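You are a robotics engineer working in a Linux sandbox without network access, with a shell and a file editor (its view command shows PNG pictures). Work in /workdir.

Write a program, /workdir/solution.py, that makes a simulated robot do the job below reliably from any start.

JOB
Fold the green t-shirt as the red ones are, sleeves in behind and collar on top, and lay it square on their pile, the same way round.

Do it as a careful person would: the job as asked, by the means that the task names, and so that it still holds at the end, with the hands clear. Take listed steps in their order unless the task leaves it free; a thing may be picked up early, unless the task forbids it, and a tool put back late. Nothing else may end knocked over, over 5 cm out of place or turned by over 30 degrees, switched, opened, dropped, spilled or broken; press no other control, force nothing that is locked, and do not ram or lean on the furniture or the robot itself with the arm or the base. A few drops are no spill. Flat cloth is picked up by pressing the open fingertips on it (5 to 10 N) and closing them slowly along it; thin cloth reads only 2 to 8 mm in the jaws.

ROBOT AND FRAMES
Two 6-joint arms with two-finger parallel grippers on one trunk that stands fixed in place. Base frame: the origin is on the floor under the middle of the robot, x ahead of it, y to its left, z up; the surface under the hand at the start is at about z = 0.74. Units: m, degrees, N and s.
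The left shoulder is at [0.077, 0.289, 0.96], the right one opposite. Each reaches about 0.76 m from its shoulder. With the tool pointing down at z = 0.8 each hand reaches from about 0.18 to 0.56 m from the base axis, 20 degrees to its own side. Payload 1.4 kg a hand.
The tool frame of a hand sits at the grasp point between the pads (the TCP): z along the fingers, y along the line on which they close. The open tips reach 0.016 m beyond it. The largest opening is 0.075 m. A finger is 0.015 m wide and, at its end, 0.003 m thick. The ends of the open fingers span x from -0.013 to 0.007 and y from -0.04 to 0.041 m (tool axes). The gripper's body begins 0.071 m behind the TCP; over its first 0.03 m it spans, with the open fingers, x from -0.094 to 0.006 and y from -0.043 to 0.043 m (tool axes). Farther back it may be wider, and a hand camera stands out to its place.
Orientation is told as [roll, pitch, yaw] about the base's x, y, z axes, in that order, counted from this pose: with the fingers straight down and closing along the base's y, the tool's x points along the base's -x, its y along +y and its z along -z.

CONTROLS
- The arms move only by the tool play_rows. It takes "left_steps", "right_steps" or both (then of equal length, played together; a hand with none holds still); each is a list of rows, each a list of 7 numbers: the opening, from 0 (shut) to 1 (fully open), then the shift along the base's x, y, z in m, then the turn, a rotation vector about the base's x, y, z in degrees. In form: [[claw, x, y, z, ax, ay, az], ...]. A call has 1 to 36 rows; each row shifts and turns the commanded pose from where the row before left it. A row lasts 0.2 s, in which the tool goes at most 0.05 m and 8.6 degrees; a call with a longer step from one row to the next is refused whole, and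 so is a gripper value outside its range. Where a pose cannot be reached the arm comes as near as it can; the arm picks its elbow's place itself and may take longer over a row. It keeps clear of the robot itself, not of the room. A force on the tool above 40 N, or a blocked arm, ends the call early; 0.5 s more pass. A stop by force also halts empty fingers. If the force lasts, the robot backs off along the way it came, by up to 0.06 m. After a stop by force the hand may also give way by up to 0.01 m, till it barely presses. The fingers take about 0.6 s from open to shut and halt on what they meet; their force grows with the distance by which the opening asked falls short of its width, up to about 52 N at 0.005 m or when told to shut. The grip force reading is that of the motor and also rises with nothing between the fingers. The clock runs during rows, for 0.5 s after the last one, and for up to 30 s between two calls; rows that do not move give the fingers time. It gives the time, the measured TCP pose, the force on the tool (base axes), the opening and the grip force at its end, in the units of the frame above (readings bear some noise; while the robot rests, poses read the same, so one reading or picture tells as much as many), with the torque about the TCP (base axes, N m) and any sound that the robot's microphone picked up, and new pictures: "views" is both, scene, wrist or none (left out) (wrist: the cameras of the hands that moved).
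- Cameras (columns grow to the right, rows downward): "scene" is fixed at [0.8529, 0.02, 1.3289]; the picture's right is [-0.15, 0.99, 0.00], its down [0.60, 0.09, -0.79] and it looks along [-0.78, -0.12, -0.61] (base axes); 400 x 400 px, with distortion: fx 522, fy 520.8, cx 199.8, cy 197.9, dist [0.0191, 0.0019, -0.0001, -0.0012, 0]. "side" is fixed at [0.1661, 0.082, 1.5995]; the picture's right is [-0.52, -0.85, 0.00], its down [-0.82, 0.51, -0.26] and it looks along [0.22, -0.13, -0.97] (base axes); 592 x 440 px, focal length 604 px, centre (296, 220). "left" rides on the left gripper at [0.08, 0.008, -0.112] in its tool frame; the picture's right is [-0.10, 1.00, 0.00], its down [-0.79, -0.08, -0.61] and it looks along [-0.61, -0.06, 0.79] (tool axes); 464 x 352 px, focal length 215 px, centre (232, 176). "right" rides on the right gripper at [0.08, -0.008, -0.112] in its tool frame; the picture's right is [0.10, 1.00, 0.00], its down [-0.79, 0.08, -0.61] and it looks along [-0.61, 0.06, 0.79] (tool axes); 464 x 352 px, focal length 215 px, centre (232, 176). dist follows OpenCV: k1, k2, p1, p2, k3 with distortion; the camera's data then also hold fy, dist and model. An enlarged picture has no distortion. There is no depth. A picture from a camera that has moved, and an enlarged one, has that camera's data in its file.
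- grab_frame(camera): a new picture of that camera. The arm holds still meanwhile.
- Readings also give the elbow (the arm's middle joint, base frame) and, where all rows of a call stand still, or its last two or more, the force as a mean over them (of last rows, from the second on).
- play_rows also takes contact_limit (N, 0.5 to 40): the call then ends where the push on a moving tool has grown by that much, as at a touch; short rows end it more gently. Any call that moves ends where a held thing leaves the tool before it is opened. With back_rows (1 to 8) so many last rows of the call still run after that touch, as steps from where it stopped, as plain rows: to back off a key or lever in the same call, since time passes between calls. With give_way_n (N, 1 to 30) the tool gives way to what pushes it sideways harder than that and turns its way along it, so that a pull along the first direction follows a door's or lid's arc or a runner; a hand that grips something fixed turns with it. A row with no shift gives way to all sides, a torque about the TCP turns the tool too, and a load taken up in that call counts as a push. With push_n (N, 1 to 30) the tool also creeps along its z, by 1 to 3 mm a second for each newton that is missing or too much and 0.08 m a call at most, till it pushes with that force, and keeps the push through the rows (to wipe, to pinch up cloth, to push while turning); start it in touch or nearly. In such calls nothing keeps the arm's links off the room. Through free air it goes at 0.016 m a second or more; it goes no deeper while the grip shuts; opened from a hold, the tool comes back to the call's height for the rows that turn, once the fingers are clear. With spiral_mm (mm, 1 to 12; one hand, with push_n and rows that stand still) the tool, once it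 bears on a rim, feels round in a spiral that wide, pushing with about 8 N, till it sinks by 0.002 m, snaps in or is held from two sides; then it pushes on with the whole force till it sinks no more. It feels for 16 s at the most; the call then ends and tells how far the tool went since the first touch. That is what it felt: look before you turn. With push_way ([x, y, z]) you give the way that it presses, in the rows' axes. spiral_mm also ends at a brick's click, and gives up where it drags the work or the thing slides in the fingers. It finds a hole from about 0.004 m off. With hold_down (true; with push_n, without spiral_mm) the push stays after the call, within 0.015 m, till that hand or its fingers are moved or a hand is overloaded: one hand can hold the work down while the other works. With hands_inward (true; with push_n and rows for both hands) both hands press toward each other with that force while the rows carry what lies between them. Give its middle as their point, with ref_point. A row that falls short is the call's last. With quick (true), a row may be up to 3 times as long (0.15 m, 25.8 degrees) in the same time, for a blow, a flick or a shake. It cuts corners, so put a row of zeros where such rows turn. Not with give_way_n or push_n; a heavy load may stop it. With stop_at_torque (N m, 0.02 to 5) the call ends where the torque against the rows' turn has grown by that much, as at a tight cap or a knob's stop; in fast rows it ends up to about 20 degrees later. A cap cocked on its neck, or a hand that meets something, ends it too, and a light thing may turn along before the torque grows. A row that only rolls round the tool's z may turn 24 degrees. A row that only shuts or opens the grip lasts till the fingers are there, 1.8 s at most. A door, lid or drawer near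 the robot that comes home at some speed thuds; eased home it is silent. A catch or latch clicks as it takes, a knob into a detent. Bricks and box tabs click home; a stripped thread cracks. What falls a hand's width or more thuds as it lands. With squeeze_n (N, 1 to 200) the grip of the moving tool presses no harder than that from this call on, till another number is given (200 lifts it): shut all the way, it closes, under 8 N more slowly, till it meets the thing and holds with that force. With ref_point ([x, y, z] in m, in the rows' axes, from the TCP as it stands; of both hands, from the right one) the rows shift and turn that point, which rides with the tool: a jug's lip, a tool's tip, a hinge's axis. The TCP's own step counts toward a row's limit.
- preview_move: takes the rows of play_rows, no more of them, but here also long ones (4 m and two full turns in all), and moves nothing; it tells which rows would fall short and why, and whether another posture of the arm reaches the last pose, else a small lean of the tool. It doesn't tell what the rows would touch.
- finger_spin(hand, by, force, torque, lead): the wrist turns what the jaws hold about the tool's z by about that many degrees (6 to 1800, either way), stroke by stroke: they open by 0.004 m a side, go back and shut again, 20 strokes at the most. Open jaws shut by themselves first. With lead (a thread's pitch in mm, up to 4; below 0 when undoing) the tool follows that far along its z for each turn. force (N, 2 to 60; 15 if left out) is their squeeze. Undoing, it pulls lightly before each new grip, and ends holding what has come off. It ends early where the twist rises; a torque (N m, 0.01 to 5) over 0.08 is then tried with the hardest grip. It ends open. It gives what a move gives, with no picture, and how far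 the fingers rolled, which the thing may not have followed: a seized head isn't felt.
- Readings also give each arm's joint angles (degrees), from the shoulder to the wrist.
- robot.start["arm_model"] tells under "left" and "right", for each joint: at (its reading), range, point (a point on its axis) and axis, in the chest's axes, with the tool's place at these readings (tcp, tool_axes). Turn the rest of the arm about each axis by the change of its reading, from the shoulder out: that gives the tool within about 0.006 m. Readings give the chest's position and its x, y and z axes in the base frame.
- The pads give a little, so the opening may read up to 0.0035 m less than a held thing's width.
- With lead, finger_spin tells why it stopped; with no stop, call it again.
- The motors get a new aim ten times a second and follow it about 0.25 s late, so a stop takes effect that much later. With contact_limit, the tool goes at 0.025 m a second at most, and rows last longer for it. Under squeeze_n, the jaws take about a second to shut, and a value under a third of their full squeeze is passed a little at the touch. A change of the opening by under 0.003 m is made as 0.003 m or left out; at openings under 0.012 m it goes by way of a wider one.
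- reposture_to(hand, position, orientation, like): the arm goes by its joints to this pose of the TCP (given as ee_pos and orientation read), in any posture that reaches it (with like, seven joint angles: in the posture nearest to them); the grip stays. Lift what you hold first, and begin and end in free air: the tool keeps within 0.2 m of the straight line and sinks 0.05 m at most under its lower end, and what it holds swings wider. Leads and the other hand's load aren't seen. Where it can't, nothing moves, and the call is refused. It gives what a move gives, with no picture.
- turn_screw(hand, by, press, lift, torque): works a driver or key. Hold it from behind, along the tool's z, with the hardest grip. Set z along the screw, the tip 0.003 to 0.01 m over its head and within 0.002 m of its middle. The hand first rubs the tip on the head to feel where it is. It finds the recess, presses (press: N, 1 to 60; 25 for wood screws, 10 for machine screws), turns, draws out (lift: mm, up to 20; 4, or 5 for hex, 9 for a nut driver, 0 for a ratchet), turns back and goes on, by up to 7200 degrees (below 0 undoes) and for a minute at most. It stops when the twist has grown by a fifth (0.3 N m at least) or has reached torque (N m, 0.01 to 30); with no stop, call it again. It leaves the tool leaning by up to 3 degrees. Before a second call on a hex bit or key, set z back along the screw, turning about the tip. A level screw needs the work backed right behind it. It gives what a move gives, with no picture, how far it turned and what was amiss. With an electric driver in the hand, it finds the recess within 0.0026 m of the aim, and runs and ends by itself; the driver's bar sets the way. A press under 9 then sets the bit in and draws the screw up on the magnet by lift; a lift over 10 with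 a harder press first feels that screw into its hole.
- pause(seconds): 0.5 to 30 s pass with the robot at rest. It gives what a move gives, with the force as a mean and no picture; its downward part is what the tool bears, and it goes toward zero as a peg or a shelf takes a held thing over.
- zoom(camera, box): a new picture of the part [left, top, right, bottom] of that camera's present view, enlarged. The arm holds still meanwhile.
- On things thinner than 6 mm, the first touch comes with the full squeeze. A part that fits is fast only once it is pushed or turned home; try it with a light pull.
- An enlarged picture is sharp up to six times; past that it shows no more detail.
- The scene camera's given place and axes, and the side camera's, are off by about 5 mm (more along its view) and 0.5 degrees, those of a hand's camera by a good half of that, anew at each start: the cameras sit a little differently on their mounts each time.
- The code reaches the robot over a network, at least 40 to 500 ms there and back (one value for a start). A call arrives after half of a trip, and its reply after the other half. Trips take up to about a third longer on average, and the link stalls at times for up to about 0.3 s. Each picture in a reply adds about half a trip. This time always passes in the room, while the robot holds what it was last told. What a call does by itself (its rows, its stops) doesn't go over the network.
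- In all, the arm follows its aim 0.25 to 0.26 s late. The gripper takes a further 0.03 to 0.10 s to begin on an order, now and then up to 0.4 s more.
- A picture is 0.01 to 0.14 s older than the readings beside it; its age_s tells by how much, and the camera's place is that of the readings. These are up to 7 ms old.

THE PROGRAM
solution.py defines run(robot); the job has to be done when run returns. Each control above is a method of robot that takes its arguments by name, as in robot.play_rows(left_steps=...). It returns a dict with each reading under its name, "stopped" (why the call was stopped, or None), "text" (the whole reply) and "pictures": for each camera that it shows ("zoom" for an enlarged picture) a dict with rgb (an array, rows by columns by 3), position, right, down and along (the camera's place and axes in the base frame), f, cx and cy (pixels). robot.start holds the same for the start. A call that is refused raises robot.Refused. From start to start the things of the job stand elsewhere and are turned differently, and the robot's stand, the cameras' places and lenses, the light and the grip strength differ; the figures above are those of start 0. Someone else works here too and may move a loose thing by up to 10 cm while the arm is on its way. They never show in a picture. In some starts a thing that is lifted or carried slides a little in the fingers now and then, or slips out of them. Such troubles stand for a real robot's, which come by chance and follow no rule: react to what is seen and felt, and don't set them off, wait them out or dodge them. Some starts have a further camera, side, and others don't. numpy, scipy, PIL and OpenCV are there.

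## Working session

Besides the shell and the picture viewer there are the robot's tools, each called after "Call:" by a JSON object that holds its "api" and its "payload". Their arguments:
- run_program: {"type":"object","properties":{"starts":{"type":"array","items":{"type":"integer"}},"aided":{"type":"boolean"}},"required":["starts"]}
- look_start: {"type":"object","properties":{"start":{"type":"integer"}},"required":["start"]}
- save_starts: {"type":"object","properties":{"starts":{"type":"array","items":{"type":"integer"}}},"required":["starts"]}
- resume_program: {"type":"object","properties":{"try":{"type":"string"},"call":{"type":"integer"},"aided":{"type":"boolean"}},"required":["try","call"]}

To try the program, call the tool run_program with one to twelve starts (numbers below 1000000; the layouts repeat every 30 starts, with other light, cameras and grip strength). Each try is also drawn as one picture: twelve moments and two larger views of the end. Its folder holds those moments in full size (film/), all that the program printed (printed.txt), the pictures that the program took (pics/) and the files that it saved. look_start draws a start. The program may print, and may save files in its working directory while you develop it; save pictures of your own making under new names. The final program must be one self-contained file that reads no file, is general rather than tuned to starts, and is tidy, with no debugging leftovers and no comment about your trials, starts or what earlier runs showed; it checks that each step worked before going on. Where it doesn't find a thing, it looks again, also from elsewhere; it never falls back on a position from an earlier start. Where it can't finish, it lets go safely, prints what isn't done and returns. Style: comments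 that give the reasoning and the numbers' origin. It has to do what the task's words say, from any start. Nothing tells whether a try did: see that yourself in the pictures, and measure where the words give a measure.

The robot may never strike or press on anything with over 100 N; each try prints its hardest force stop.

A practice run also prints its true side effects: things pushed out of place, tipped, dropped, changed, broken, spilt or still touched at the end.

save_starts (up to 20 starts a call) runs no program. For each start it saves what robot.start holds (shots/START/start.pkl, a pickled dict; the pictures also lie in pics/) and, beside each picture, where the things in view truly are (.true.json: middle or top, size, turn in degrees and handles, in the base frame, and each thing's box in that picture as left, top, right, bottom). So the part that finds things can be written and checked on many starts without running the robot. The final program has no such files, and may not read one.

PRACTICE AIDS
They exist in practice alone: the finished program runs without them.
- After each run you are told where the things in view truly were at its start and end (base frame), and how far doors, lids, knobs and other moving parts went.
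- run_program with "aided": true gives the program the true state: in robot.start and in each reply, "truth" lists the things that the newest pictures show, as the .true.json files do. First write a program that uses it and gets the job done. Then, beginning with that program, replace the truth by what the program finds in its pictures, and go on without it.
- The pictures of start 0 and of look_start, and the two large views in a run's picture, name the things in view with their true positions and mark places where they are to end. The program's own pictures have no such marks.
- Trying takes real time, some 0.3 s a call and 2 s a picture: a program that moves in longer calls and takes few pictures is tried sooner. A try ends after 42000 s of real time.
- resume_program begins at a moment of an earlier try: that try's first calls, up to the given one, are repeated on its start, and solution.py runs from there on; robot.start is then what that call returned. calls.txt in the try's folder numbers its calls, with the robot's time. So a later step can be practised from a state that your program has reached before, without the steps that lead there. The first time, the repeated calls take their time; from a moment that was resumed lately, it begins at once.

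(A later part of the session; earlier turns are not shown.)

View /workdir/v/a.png

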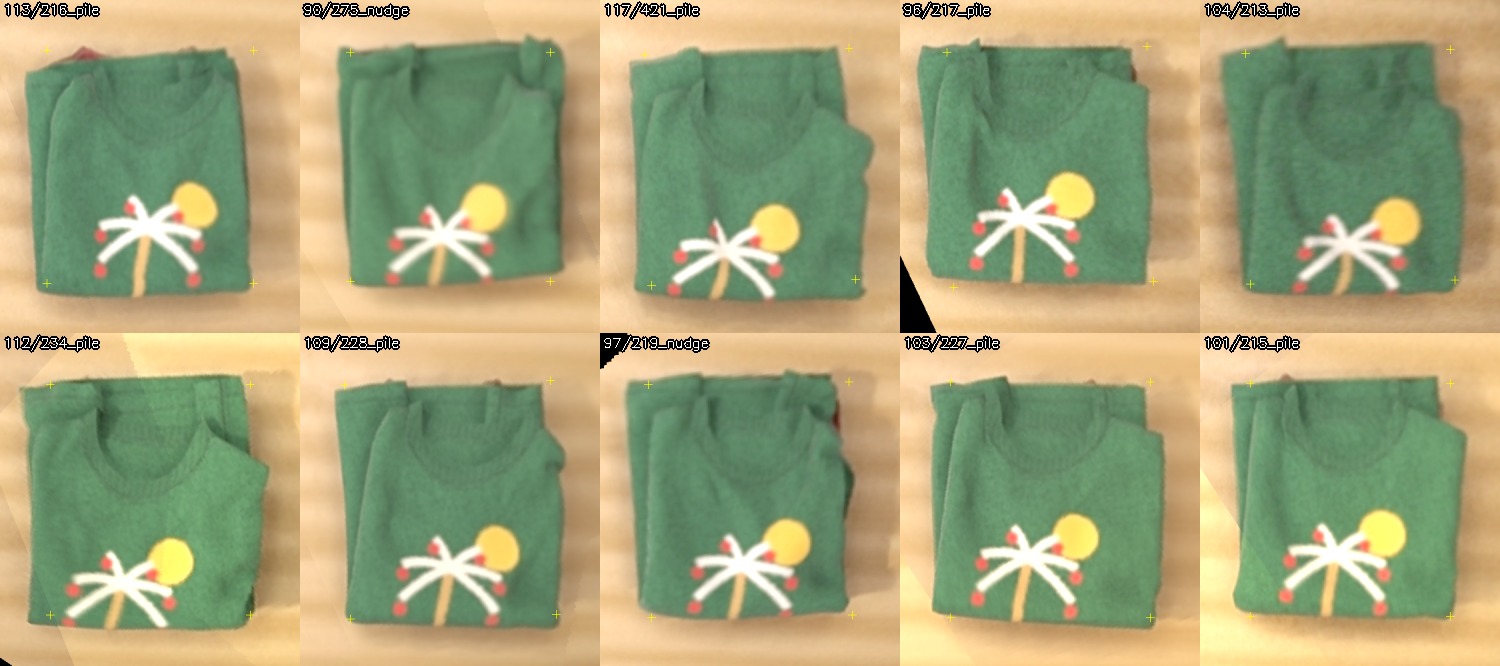

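```bash
cd /workdir; wc -l src/*.py; cat tools/mk.sh; cat exp/e16.py
```

```text
   165 src/a_arm.py
   246 src/b_cal.py
   230 src/c_rig.py
   172 src/d_see.py
    97 src/d_shirt.py
   306 src/e_work.py
   607 src/f_job.py
  1823 total
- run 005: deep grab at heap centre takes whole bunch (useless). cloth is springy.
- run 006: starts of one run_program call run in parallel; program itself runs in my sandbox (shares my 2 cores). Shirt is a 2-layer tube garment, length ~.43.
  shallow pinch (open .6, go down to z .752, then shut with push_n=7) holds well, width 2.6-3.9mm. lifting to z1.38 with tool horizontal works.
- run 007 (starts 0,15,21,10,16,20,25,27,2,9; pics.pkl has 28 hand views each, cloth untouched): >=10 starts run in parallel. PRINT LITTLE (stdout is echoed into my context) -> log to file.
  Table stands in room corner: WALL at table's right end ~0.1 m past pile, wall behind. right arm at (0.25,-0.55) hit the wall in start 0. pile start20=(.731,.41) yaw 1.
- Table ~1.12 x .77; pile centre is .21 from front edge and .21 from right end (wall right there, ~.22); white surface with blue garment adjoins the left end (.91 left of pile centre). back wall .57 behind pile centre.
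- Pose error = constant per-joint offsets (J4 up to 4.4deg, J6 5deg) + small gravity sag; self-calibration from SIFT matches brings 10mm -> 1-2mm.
PLAN: calibrate -> lowest-point regrasps on table until diagonal (sleeve tip + opposite hem corner) -> 2-hand lay-down -> fit folded template -> hem corners -> lay face down
  -> side folds -> half fold -> ONE-handed carry to pile (left arm can't reach it).
#!/bin/bash
# usage: mk.sh exp/file.py   (dev build: src/*.py + harness + experiment)
cd /workdir; (echo "import os;os.environ['OPENBLAS_NUM_THREADS']='1'"; cat src/*.py tools/dev.py "$@") > solution.py; python3 -c "import ast;ast.parse(open('solution.py').read())"; date
OPT={'along':0.018,'sweep':0}
def overdue(job):
    last=job.history[-1] if job.history else ''
    return time.time()-_T0>(6600 if last in ('over','strip','half') else 4800) and last not in ('pile','nudge') or time.time()-_T0>7200
_run=run
ORDER=[113,90,92,117,96,104,112,109,100,97,103,101]
@guarded
def run(robot):
    V=variant(robot);K=ORDER.index(V) if V in ORDER else V%12
    OPT.update(along=(0.018,0.04)[K%2],sweep=(0,0.055)[K//2%2]);trace('variant',K,OPT)
    _run(robot)
```

```bash
cd /workdir; cat src/f_job.py
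```

```text
# ---------------------------------------------------------------- the job

INSET = 0.021       # a corner is pinched this far inside its tip, where it is wider than the jaws
EDGE_OPENING = 0.55     # 41 mm: one finger lands beside the edge and pushes all its layers into the jaws
FOLD_LINE = 0.088   # the side folds lie this far from the middle
STRIP_WIDTH = 0.191 # between the two side folds, with the cloth that their rounded edges take up
SLEEVE_ROOT = np.array([0.362, 0.155])      # just inside the shoulder's edge, in line with the side seam
FOLDED = np.array([0.229, 0.189])           # a folded red shirt, from its fold to its collar's tips and across
SIGNS = ((1, "+"), (-1, "-"))
UNFOLDED = "isn't folded and on the pile"
CHEST = np.array([-0.042, -0.012])          # where its print shows, from its middle
HITCH = np.array([0.012, 0.02])             # the folded shirt is drawn this far inside a corner of its fold
# Arcs for folding: the way gone and the height, as shares of the whole way. A side comes
# down early and is drawn flat; the collar's end stays up, or it would drag the rest along.
FLAP_ARC = [(0.07, 0.2), (0.2, 0.34), (0.38, 0.4), (0.58, 0.32), (0.76, 0.16), (0.9, 0.04), (1, 0)]
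HALF_ARC = [((1 - math.cos(a)) / 2, 0.225 * math.sin(a)) for a in np.radians([30, 60, 90, 120, 150, 180])]


class Lane(Box):
    """The ground for a lay. The held edge ends at `centre`, with the cloth toward `yaw` from it.
    The cloth hangs `drop` from the hands, the right one `lead` ahead of the left along the cloth."""

    def __init__(self, centre, yaw, drop, lead=0):
        super().__init__(centre, yaw, (0, 0))
        self.drop, self.lead, self.run = drop, lead, drop + 0.06

    def stations(self, points, span):
        """From the points up to the top, and from there down, for hands `span` apart."""
        start, across = (points["left"] + points["right"]) / 2, points["left"] - points["right"]
        turn = wrap(self.yaw + 90 - heading(across))
        peak, high = self.world([self.run, 0]), self.drop + 0.035
        width = math.sqrt(max(span**2 - self.lead**2, 0.01))
        up, down = {}, {}
        for hand, side in SIDE.items():
            def station(centre, z, share, width, slope):
                along, rise = way(slope)
                ahead = -side * self.lead / 2 * share * at(-along * way(self.yaw), rise)
                point = at(centre + side * width / 2 * way(self.yaw + 90 - turn * (1 - share)), TABLE + z) + ahead
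                return point, turn * share, UPRIGHT
            up[hand] = [(at(points[hand], TABLE + 0.06), 0, UPRIGHT),
                        station(start + 0.25 * (peak - start), 0.17, 0.4, min(norm(across), width), 90),
                        station(start + 0.65 * (peak - start), 0.1 + 0.55 * high, 0.85, width - 0.03, 90),
                        station(peak, high, 1, width + 0.015, 90)]
            down[hand] = [station(self.world([self.run * (1 - gone), 0]), 0.009 + (high - 0.009) * left, 1, width + more, slope)
                          for gone, left, more, slope in ((0.05, 0.88, 0.012, 90), (0.25, 0.66, 0.012, 75), (0.5, 0.42, 0.012, 55),
                                                          (0.75, 0.2, 0.008, 35), (0.9, 0.06, 0.003, 15), (1, 0, -0.002, 0))]
        return up, down

    def shorten(self, rig, points, span):
        """Takes as much off the run as the arms are too short for."""
        while self.run > 0.2 and any(rig.reach(hand, up[-1][0], self.yaw) is None for wide in (span, span + 0.06)
                                     for hand, up in self.stations(points, wide)[0].items()):
            self.run -= 0.01
        self.run -= 0.01 * (self.run < self.drop + 0.06)


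def axle_for(hitch):
    """Cloth drawn by one point follows as a trailer does: there is a point beyond its
    middle that only ever moves toward the hitch. For a flat load their distances from
    the middle multiply to the square of the load's mean radius, here 78 mm."""
    middle = np.array([0.012, 0])      # the sleeves lie toward the collar
    return middle - unit(hitch - middle) * 0.078**2 / norm(hitch - middle)


def trailed(box, hitch, pull):
    """Where a Box comes to lie when its hitch is drawn straight on by `pull`."""
    rod = hitch - axle_for(hitch)
    off = math.radians(wrap(box.yaw + heading(rod) - heading(pull)))
    yaw = box.yaw + math.degrees(2 * math.atan(math.tan(off / 2) * math.exp(-norm(pull) / norm(rod))) - off)
    return Box(box.world(hitch) + pull - turned(hitch, yaw), yaw, box.size)


class Job(Bench):
    def __init__(self, robot):
        super().__init__(robot)
        self.history = []       # the steps done so far
        self.undone = UNFOLDED  # what is still wrong with the shirt, or None

    def lay_out(self):
        """Chooses the ground for the work: before the robot, but clear of the pile and the table's end."""
        self.look_round()
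        corners = self.table.corners()
        self.front, self.end = corners[:, 0].min(), corners[:, 1].max()
        self.middle = float(np.clip(0, self.pile.centre[1] + 0.46, self.end - 0.26))
        self.field = Box((0.47, self.middle), 0, (0.5, 0.52))
        # The shirt will lie across, collar to the right. The left hand has to get at its far hem
        # corner and the right at its far sleeve; a hand can pinch up to 0.64 m from its shoulder.
        ground = Box((max(0.27, self.front) + 0.17, self.middle), 0, (0.3, 0.4))
        far = {"left": ground.world([0.07, 0.19]), "right": ground.world([0.14, -0.14])}
        if self.table.depth(ground.corners()).min() < 0 or any(norm(far[hand] - SHOULDER[hand][:2]) > 0.64 for hand in HANDS):
            raise Trouble("too little of the table is within both arms' reach")
        self.touch_table(HANDS)
        self.bare_pile = self.pile      # as it was last seen without the green shirt
        self.history.append("start")

    def corner_grip(self, tip, yaw=None, stray=90, opening=OPENING):
        """A grip just inside a corner. After a miss the jaws go wider and close another way."""
        inward, _ = self.top.inward(tip)
        yaw = (heading(inward) if yaw is None else yaw) + (0, 45, -45, 90)[self.misses % 4]
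        xy = tip + (INSET + 0.003 * min(self.misses, 2)) * inward
        return Grip(xy, yaw, stray, self.ground(xy), min(0.65, opening + 0.1 * self.misses))

    def ground(self, xy):
        return PILE_TOP if self.pile.depth(xy) > -0.02 else TABLE

    def lay(self, spots, points, span, lane):
        """Lifts the held cloth, draws it taut and lays it toward the robot, so that the table drags it flat."""
        rig = self.rig
        up, down = lane.stations(points, span)
        self.carry(spots, up, 0.3)
        for _ in range(6):
            told, got = (norm(rig.tip("left", q["left"]) - rig.tip("right", q["right"]))
                         for q in (rig.aim, {hand: rig.posture(hand) for hand in HANDS}))
            trace("stretch", round(told, 3), round(got, 3), [float(rig.width(h)) for h in HANDS])
            span += 0.03
            wider = {hand: way[-1:] for hand, way in lane.stations(points, span)[0].items()}
            if told - got > 0.02 or not all(rig.holds(hand) and self.route(spots[hand], wider[hand])[0] is not None for hand in HANDS):
                break
            self.carry(spots, wider, 0.15)
        taut = lane.stations(points, got)[1]
        if all(q is not None for hand in HANDS for q in self.route(spots[hand], taut[hand])):
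            down = taut
        self.carry(spots, down, 0.24)
        self.let_go(spots, down, -0.012 * way(lane.yaw))

    def plan_lay(self, grips, span, lanes):
        points = {hand: grip.xy for hand, grip in grips.items()}
        for lane in lanes:
            lane.shorten(self.rig, points, span)
            up, down = lane.stations(points, span)
            spots = self.plan(grips, {hand: up[hand] + down[hand] for hand in HANDS})
            if spots:
                return spots, lane
        trace("no plan", points)
        return None, None

    def pinch_and_lay(self, grips, span, lanes):
        spots, lane = self.plan_lay(grips, span, lanes)
        if spots:
            trace("lane", lane.centre, lane.yaw, round(lane.run, 2))
            self.pinch(spots)
            self.lay(spots, {hand: grip.xy for hand, grip in grips.items()}, span, lane)
        return bool(spots)

    def tips(self, lie):
        """Places to hang the shirt from, best first. A sleeve is best of all."""
        top, last = self.top, self.last()
        reach = norm(top.rim - top.grid.xy[top.shirt].mean(0))
        tips = top.rim[[k for k in np.argsort(-reach) if reach[k] >= np.roll(reach, 8 - k)[:17].max()]]
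        if last in ("half", "pile", "nudge") and top.printed.any():
            # By its fold, where the print is, the shirt would stay folded.
            tips = tips[np.argsort(-norm(tips - top.grid.xy[top.printed].mean(0)))]
        elif last != "start":
            # The near tips were held last and would give the same lay again; the far ones hung lowest.
            tips = tips[np.argsort(-tips[:, 0])]
        sleeves = [lie.sleeve_tip(side) for side, sign in SIGNS if lie.merit > 0.5 and lie.shows("sleeve" + sign, "shoulder" + sign) > 0.5]
        if last == "strip":
            sleeves = [top.rim.mean(0) + [0, -0.1]]     # they lie on top, halfway to the collar
        tips = [tip for tip in sleeves if tip is not None] + list(tips)
        # Every second time that this hasn't led on to folding, the next tip has its turn.
        vain = list(itertools.takewhile("over".__ne__, reversed(self.history))).count("spread")
        return np.roll(tips, -(vain // 2 % 3 + self.misses // 2), axis=0)

    def spread(self, tips):
        """Hangs the shirt from a tip, trails it out on the table, takes what hung lowest and lays it down by both.
        Below a sleeve hangs the other sleeve or the opposite hem corner, and both lay the shirt open."""
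        rig = self.rig
        choices = [(hand, tip) for some in (tips[:3], tips[3:]) for hand in HANDS[::-1] for tip in some]
        for hand, tip in choices:
            grip = self.corner_grip(tip)
            high, end = self.field.world(np.array([[0.05, -0.11], [-0.17, 0.27]]) * [1, SIDE[hand]])
            up = [(point, 0, UPRIGHT) for point in (at(grip.xy, grip.z + 0.08), at((grip.xy + high) / 2, TABLE + 0.3), at(high, TABLE + 0.53))]
            down = [(at(high + (end - high) * gone, TABLE + z), 0, UPRIGHT) for gone, z in ((0.1, 0.42), (0.25, 0.3), (0.5, 0.21), (0.75, 0.15), (1, 0.1))]
            spots = self.plan({hand: grip}, {hand: up + down})
            if spots:
                break
        else:
            raise Trouble("the shirt lies out of reach")
        other, along = OTHER[hand], unit(end - high)
        self.pinch(spots)
        self.carry(spots, {hand: up}, 0.35)
        self.carry(spots, {hand: down}, 0.3)
        for self.misses in range(3):
            top = self.look(area(Box(end - 0.31 * along, heading(along), (0.38, 0.26))), [other], tag="trail", whole=False)
            if not rig.holds(hand) or not len(top.rim):
                raise Trouble("the shirt has slipped out")
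            low = top.rim[(norm(top.rim - end) * ((top.rim - end) @ along < 0)).argmax()]
            grip, span = self.corner_grip(low), norm(low - end)
            points = {hand: end, other: grip.xy}
            lane = Lane((max(0.27, self.front), self.middle), 0, 0.33)
            lane.shorten(rig, points, span)
            second = self.plan({other: grip}, {other: lane.stations(points, span)[0][other][:1]})
            if not second:
                break
            try:
                self.pinch(second)
            except Miss as miss:
                trace("MISS", miss)
                continue
            self.lay({**spots, **second}, points, span, lane)
            return True
        raise Trouble("the shirt's other end can't be taken")

    def side_lanes(self):
        return [Lane((max(0.27, self.front) + more, self.middle), 0, 0.42, 0.06) for more in (0, 0.025)]

    def lay_by_side(self, lie):
        """Lays the shirt across, with its collar to the right, by the hem corner and the sleeve of one side.
        The sleeve's tip may leave a pleat across the chest, and is far to reach; its root is the other choice."""
        found = []
        for side, sign in SIGNS:
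            place = SLEEVE_ROOT * [1, side]
            fit = lie.near(place)
            # Where a lay has left a pleat across the chest, each end needs its own fit.
            upper = fit if self.last() in ("hem", "side") and fit.share > 0.52 else lie
            hem, tip = lie.hem_corner(side), upper.sleeve_tip(side)
            if hem is None or tip is None or lie.shows("side" + sign) < 0.2:
                continue
            # With the collar to the right, side 1 is the far one; brought near, it turns the shirt over.
            face_up = (lie.print_shows() > 0.001) != (side > 0)
            if upper.shows("sleeve" + sign) + upper.shows("shoulder" + sign, "neck" + sign) > 0.45 and 0.21 < norm(hem - tip) < 0.42:
                bad = max(self.top.inward(hem)[1], self.top.inward(tip)[1]) - face_up
                found.append((bad, hem, self.corner_grip(tip), 0.325))
                if fit.share > 0.6:
                    root = Grip(fit.world(place), fit.yaw + 90 + 28 * side, 45, opening=EDGE_OPENING)
                    found.append((bad + 0.3 * (-1)**self.repeats("side"), hem, root, 0.335))
        for bad, hem, grip, span in sorted(found, key=lambda option: option[0]):
            trace("side", round(bad, 2), hem, grip.xy, span)
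            grips = {"left": self.corner_grip(hem, heading(grip.xy - hem), opening=EDGE_OPENING), "right": grip}
            if self.pinch_and_lay(grips, span, self.side_lanes()):
                return True
        return False

    def hem_lanes(self):
        """The left hand takes the right hem corner next, and can't get at it to the right of y = -0.1.
        Where the table ends too soon for that, the shirt is laid aslant."""
        y = min(0.07, self.end - 0.15)
        yaw = float(np.clip((self.end - y - 0.22) * 220, -16, -7))
        x = max(0.28, self.front + 0.03) - 0.15 * way(yaw)[1]
        return [Lane((x + more, y), yaw, 0.42) for more in (0, 0.025)]

    def lay_by_hem(self, lie):
        corners = [lie.hem_corner(side) for side in (1, -1)]
        if any(p is None for p in corners) or lie.shows("hem+", "hem-") + lie.shows("side+", "side-") < 0.7:
            return False
        # With side 1 in the left hand, the shirt comes down with the same face up.
        pairs = (corners, corners[::-1]) if lie.print_shows() > 0.001 else (corners[::-1], corners)
        along = heading(corners[0] - corners[1])
        return any(self.pinch_and_lay({hand: self.corner_grip(corner, along, opening=EDGE_OPENING) for hand, corner in zip(HANDS, pair)},
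                                      0.27, self.hem_lanes()) for pair in pairs if pair[0][1] > pair[1][1] - 0.1)
< truncated lines 253-361 >
... The hands can't turn over with the cloth, which so runs on ahead of them in a bend that takes up 9 cm.
            ends = {hand: at(strip.world(corner * [-1, 1] + [0.093, 0]), TABLE + 0.045) for hand, corner in zip(HANDS, pair)}
            if self.fold(grips, ends, HALF_ARC, {}, {}):
                return True
        return False

    def bundle(self):
        """The shirt folded in half, as a Box from the fold to the collar's tips, whose yaw points to the collar;
        None if it isn't. Where it has been lost on the way, the print tells that yaw: it lies toward the fold."""
        top = self.top
        printed = top.grid.xy[top.printed]
        if len(printed) * top.grid.step**2 < 0.002:
            return None
        box = self.outline_box(self.pile.yaw if top.z > PILE_TOP else 90 if self.last() == "half" else
                               heading(top.grid.xy[top.shirt].mean(0) - printed.mean(0)))
        if box is None or not (0.16 < box.size[0] < 0.26 and 0.15 < box.size[1] < 0.23):
            return None
        tips = np.percentile(box.local(top.rim)[:, 0], 98) - box.size[0] / 2
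        return Box(box.world([tips / 2, 0]), wrap(box.yaw), box.size + [tips, 0])

    def look_at_pile(self):
        """Finds the pile anew. Under the green shirt only a shift of it shows, as red beyond its edges.
        A small one is the upper shirt's alone, and then the green one belongs midway between the two."""
        views = self.views_of(area(Box(self.pile.centre, self.pile.yaw, self.pile.size + 0.08)), ["right"])
        grid = Grid(self.pile.centre, 0.28, 0.002)
        top = TopView(views, grid, PILE_FACE, 2.5)
        if (self.pile.depth(grid.xy[top.shirt]) > -0.02).mean() < 0.05 if top.area else True:
            self.pile = self.bare_pile = find_pile(views, grid, PILE_FACE) or self.pile
        else:
            bare = self.bare_pile
            red = bare.local(grid.xy[cv2.morphologyEx((top.red & ~top.shirt).astype(np.uint8), cv2.MORPH_OPEN, disc(2)) > 0])
            if len(red) > 200:
                low, high = np.percentile(red, [1, 99], axis=0)
                shift = (high - bare.size / 2 - 0.004).clip(0) + (low + bare.size / 2 + 0.004).clip(None, 0)
                shift -= np.clip(shift / 2, -0.01, 0.01)
                if norm(shift) > norm(bare.local(self.pile.centre)):
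                    self.pile = Box(bare.world(shift), bare.yaw, bare.size)
        trace("pile", vars(self.pile), views=views, outline=self.pile.corners(), z=PILE_FACE)
        self.rig.block = self.pile, PILE_TOP
        return views

    def tow_path(self, bundle, hitch, straight):
        """Places and turns of the hitch that bring the folded shirt square onto the pile, the
        last part `straight`; and a figure for how hard that way is on the cloth and the arm."""
        # Over a long way cloth gives in its plane, and swings into line as a trailer of half the length would.
        rod, line = 0.088, heading(hitch - axle_for(hitch))
        axle, first, last = hitch - rod * way(line), way(bundle.yaw + line), way(self.pile.yaw + line)
        end = self.pile.world(axle - [0.01, 0.004])    # the hand trails its aim, and the cloth stretches
        a, b, t = bundle.world(axle), end - straight * last, np.linspace(0, 1, 80)[:, None]
        curves = []
        for ahead, behind in itertools.product((0.03, 0.06, 0.1, 0.15, 0.2, 0.3, 0.4), repeat=2):
            p, q = a + ahead * first, b - behind * last
            track = (1 - t)**3 * a + 3 * t * (1 - t) * ((1 - t) * p + t * q) + t**3 * b
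            facing = unit((1 - t)**2 * (p - a) + 2 * t * (1 - t) * (q - p) + t * t * (b - q))
            steer = math.degrees(math.atan(rod * (norm(np.diff(facing, axis=0)) / norm(np.diff(track, axis=0))).max()))
            places = np.vstack([track + rod * facing, end + rod * last])
            # A gentle curve is best, unless it leads more than 0.68 m from the shoulder, where the hand lies flat.
            curves.append((steer + 400 * max(0, norm(places - SHOULDER["right"][:2]).max() - 0.68), places, facing))
        effort, places, facing = min(curves, key=lambda curve: curve[0])
        turns = [wrap(heading(v) - heading(first)) for v in (*facing, last)]
        gone = np.r_[0, np.cumsum(norm(np.diff(places, axis=0)))]
        stops = np.linspace(0, gone[-1], max(4, math.ceil(gone[-1] / 0.03)) + 1)
        return np.array([np.interp(stops, gone, x) for x in places.T]).T, np.interp(stops, gone, turns), effort - 130 * straight

    def hitch_grip(self, bundle, hitch):
        """A grip across the fold. With one finger beyond it, both halves come into the jaws; held by
        its top alone, the shirt would shear."""
        xy = bundle.world(hitch - 0.003 * min(self.misses, 2) * unit(hitch))
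        return Grip(xy, bundle.yaw + 90, 15 + 15 * min(self.misses, 2), self.ground(xy) + 0.003, 0.6, strict=0.2)

    def onto_pile(self, bundle):
        """Tows the folded shirt by a corner of its fold over the table and up onto the pile.
        Hung from one hand it would fall into a tent, and the other hand doesn't reach that far."""
        hitch = HITCH - bundle.size / 2
        grip = self.hitch_grip(bundle, hitch)
        paths = [self.tow_path(bundle, hitch, straight) for straight in (0.2, 0.17, 0.14, 0.11, 0.08, 0.04)]
        for places, turns, effort in sorted(paths, key=lambda path: path[2]):
            trace("tow", [round(path[2]) for path in paths], round(effort), norm(places - SHOULDER["right"][:2]).max().round(2))
            to_go = np.r_[np.cumsum(norm(np.diff(places, axis=0))[::-1])[::-1], 0]
            # Drawn low over the pile's edge, the cloth would take the pile along; the last stretch flattens it again.
            # Far out the hand lies so flat that it has to go higher too, for its camera's sake.
            heights = np.maximum.reduce([np.interp(to_go, [0, 0.03, 0.12, 0.2, 0.3, 0.4], [0.014, 0.02, 0.06, 0.06, 0.03, -0.017]) + PILE_TOP,
                                         np.interp(-self.pile.depth(places), [0.02, 0.12], [PILE_TOP + 0.042, TABLE]) * (to_go > 0.15),
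                                         np.interp(norm(places - SHOULDER["right"][:2]), [0.63, 0.72], [TABLE, TABLE + 0.07])])
            heights[0] = grip.z + 0.012
            stations = {"right": [(at(xy, z), turn, UPRIGHT) for xy, z, turn in zip(places, heights, turns)]}
            spots = effort < 70 and self.plan({"right": grip}, stations)
            if spots:
                break
        else:
            trace("no plan", grip.xy)
            return False
        self.pinch(spots)
        self.carry(spots, stations, 0.12)
        snap(self.rig, "tow", ("side", "right"))
        self.let_go(spots, stations, 0.015 * way(self.pile.yaw + heading(hitch)))
        return True

    def askew(self, bundle):
        """How far each corner of the folded shirt is from the pile's corner, along and across."""
        return np.abs(self.pile.local(bundle.corners()) - Box((0, 0), 0, FOLDED).corners())

    def nudge(self, bundle):
        """Draws a corner a little way, if that sets the shirt squarer on the pile. Cloth can't be pushed, so the pull
        has to lead away from its middle. At the open end the layers may part, so that is the second choice."""
        def misfit(box):
            return (self.askew(box)**4).mean()**0.25

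        options = []
        for end, side in itertools.product((-1, 1), repeat=2):
            hitch = (bundle.size / 2 - HITCH) * [end, side]
            pulls = [pull for pull in area(Box((0, 0), 0, (0.09, 0.09)), 0.0041) if pull @ way(bundle.yaw + heading(hitch)) > 0.2 * norm(pull)]
            costs = [misfit(trailed(bundle, hitch, pull)) + 0.02 * norm(pull) + 0.002 * (end > 0) for pull in pulls]
            options.append((min(costs), hitch, pulls[np.argmin(costs)]))
        for cost, hitch, pull in sorted(options, key=lambda option: option[0]):
            if cost > misfit(bundle) - 0.002 or self.pile.depth(bundle.world(hitch)) < -0.005:
                continue
            grip, after = self.hitch_grip(bundle, hitch), trailed(bundle, hitch, pull)
            # The cloth stretches by some 5 mm before it slides.
            high = max(0.016, norm(pull) * 0.8)
            stations = {"right": [(at(grip.xy + gone * (pull + 0.005 * unit(pull)), PILE_TOP + z), gone * wrap(after.yaw - bundle.yaw), UPRIGHT)
                                  for gone, z in ((0, 0.008), (0.2, high), (0.7, high), (1, 0.013))]}
            spots = self.plan({"right": grip}, stations)
            if spots:
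                trace("nudge", hitch, pull, "expect", self.pile.local(after.centre), round(wrap(after.yaw - self.pile.yaw), 1))
                self.pinch(spots)
                self.carry(spots, stations, 0.06)
                self.let_go(spots, stations, 0.01 * unit(pull))
                return True
        return False

    def fault(self, bundle):
        """What keeps the shirt on the pile from being neat, or None. The task allows 25 mm
        in size and place and 15 mm of sticking out; some of that is kept for errors of sight."""
        top = self.top
        chest = bundle.local(top.grid.xy[top.printed]).mean(0)
        creases = top.creases(Box(bundle.world([-0.03, 0]), bundle.yaw, bundle.size - [0.06, 0]))     # short of the collar's own edge
        trace("lies", self.pile.local(bundle.centre), round(wrap(bundle.yaw - self.pile.yaw), 1), bundle.size, "askew", self.askew(bundle).max().round(3),
              "out", -bundle.depth(top.rim).min().round(3), "fill", (top.area / bundle.size.prod()).round(2), "chest", chest, "creases", round(creases * 1e4, 1))
        checks = {"isn't of the pile's size": (np.abs(bundle.size - FOLDED) > 0.023).any(),
                  "isn't square on the pile": self.askew(bundle).max() > 0.023,
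                  "sticks out": bundle.depth(top.rim).min() < -0.014 or top.area < 0.88 * bundle.size.prod(),
                  "has its collar out of place": (np.abs(chest - CHEST) > [0.035, 0.018]).any(),
                  "isn't smooth": creases > 0.0003}
        return next((text for text, found in checks.items() if found), None)

    def last(self):
        return self.history[-1]

    def repeats(self, name):
        """How often in a row that step has been the last."""
        return len(list(itertools.takewhile(name.__eq__, reversed(self.history))))

    def attempt(self, name, step, *things):
        """Tries a step. It is noted unless it has left the shirt as it was: if it doesn't apply or misses the cloth."""
        done = True
        try:
            done = step(*things)
        except Miss:
            done = False
            self.misses += 1
            raise
        finally:
            if done:
                self.history.append(name)
                self.misses = 0
        return done

    def survey(self):
        """Looks at the shirt where the last step has left it, and at the height of its edges there."""
        last = self.last()
        if last in ("pile", "nudge"):
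            views = self.look_at_pile()
            self.top = top = TopView(views, self.grid, PILE_TOP + 0.013)
            trace("after_" + last, views=views, outline=top.outline, z=top.z, lines=[self.pile.corners()[[0, 1, 2, 3, 0]]])
            if top.area > 0.02 and self.pile.depth(top.rim.mean(0)) > 0 and len(top.unseen()) < 5:
                return top
        near = max(0.275, self.front + 0.025)
        ground, z = {"start": (Box(self.top.outline.mean(0), 0, (0.3, 0.3)), 0.003),
                     "over": (Box((near + 0.16, self.middle), 0, (0.42, 0.5)), 0.003),
                     "strip": (Box((near + 0.1, self.middle), 0, (0.3, 0.5)), 0.007),
                     "half": (Box((near + 0.1, self.middle + 0.1), 0, (0.3, 0.32)), 0.015),
                     "pile": (self.field, 0.015)}.get(last, (self.field, 0.003))
        return self.look(area(ground), z=TABLE + z, tag="after_" + last)

    def advance(self, patient):
        """Looks at the shirt and does the next step; returns whether the job is over.
        As long as it is `patient`, it begins again with a shirt that hasn't come out neat."""
        if not self.history:
            self.lay_out()
        last, before, top = self.last(), self.pile, self.survey()
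        if not len(top.rim):
            raise Trouble("the shirt is nowhere to be seen")
        keen = self.misses < 4
        bundle = self.bundle() if last in ("half", "pile", "nudge") else None
        if bundle and top.z > PILE_TOP:
            self.undone = self.fault(bundle)
            trace("fault", self.undone)
            amiss = self.askew(bundle).max() > 0.019
            # A pile that has come along with the shirt would only go on doing so.
            steady = last == "pile" or norm(self.pile.centre - before.centre) < 0.012
            if amiss and keen and steady and self.repeats("nudge") < 3 and self.attempt("nudge", self.nudge, bundle):
                return False
            if not (self.undone and patient):
                return True
        elif bundle and keen:
            self.look_at_pile()
            if self.attempt("pile", self.onto_pile, bundle):
                return False
        self.undone = UNFOLDED
        strip = self.outline_box(-90) if last == "strip" and keen else None
        if strip and strip.size[0] > 0.38 and 0.16 < strip.size[1] < 0.212 and self.attempt("half", self.fold_in_half, strip):
            return False
        lie = find_lies(top)[0]
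        trace("lie", round(lie.merit, 2), round(lie.yaw), round(top.area, 3))
        steps = [("strip", self.fold_far_side)] * (last in ("over", "strip"))
        steps += [("over", self.turn_over)]
        # A step that has been repeated without laying the shirt out gives way to the next.
        steps += [("side", self.lay_by_side)] * (self.repeats("side") < 3 + int(lie.merit > 0.8))
        steps += [("hem", self.lay_by_hem)] * (self.repeats("hem") < 2)
        if not (keen and lie.merit > 0.35 and top.area > 0.05 and any(self.attempt(name, step, lie) for name, step in steps)):
            self.attempt("spread", self.spread, self.tips(lie))
        return False


def run(robot):
    """Folding takes eight steps if all goes well. Up to the 30th a poor result is
    begun again, which leaves 15 to bring the last attempt onto the pile."""
    job, troubles = Job(robot), []
    for step in range(45):
        if overdue(job): break  # DEV
        try:
            if job.advance(patient=step < 30):
                break
            troubles = []
        except Miss as miss:
            trace("MISS", miss)
            continue
        except (Trouble, robot.Refused) as trouble:
            trace("TROUBLE", trouble)
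            troubles.append(trouble)
            job.stand_back()
            if len(troubles) == 4:
                break
    trace("END", job.undone)
    if job.undone:
        print(f"Not done: the green shirt {job.undone}.", *(f"In the end, {trouble}." for trouble in troubles[-1:]))
```

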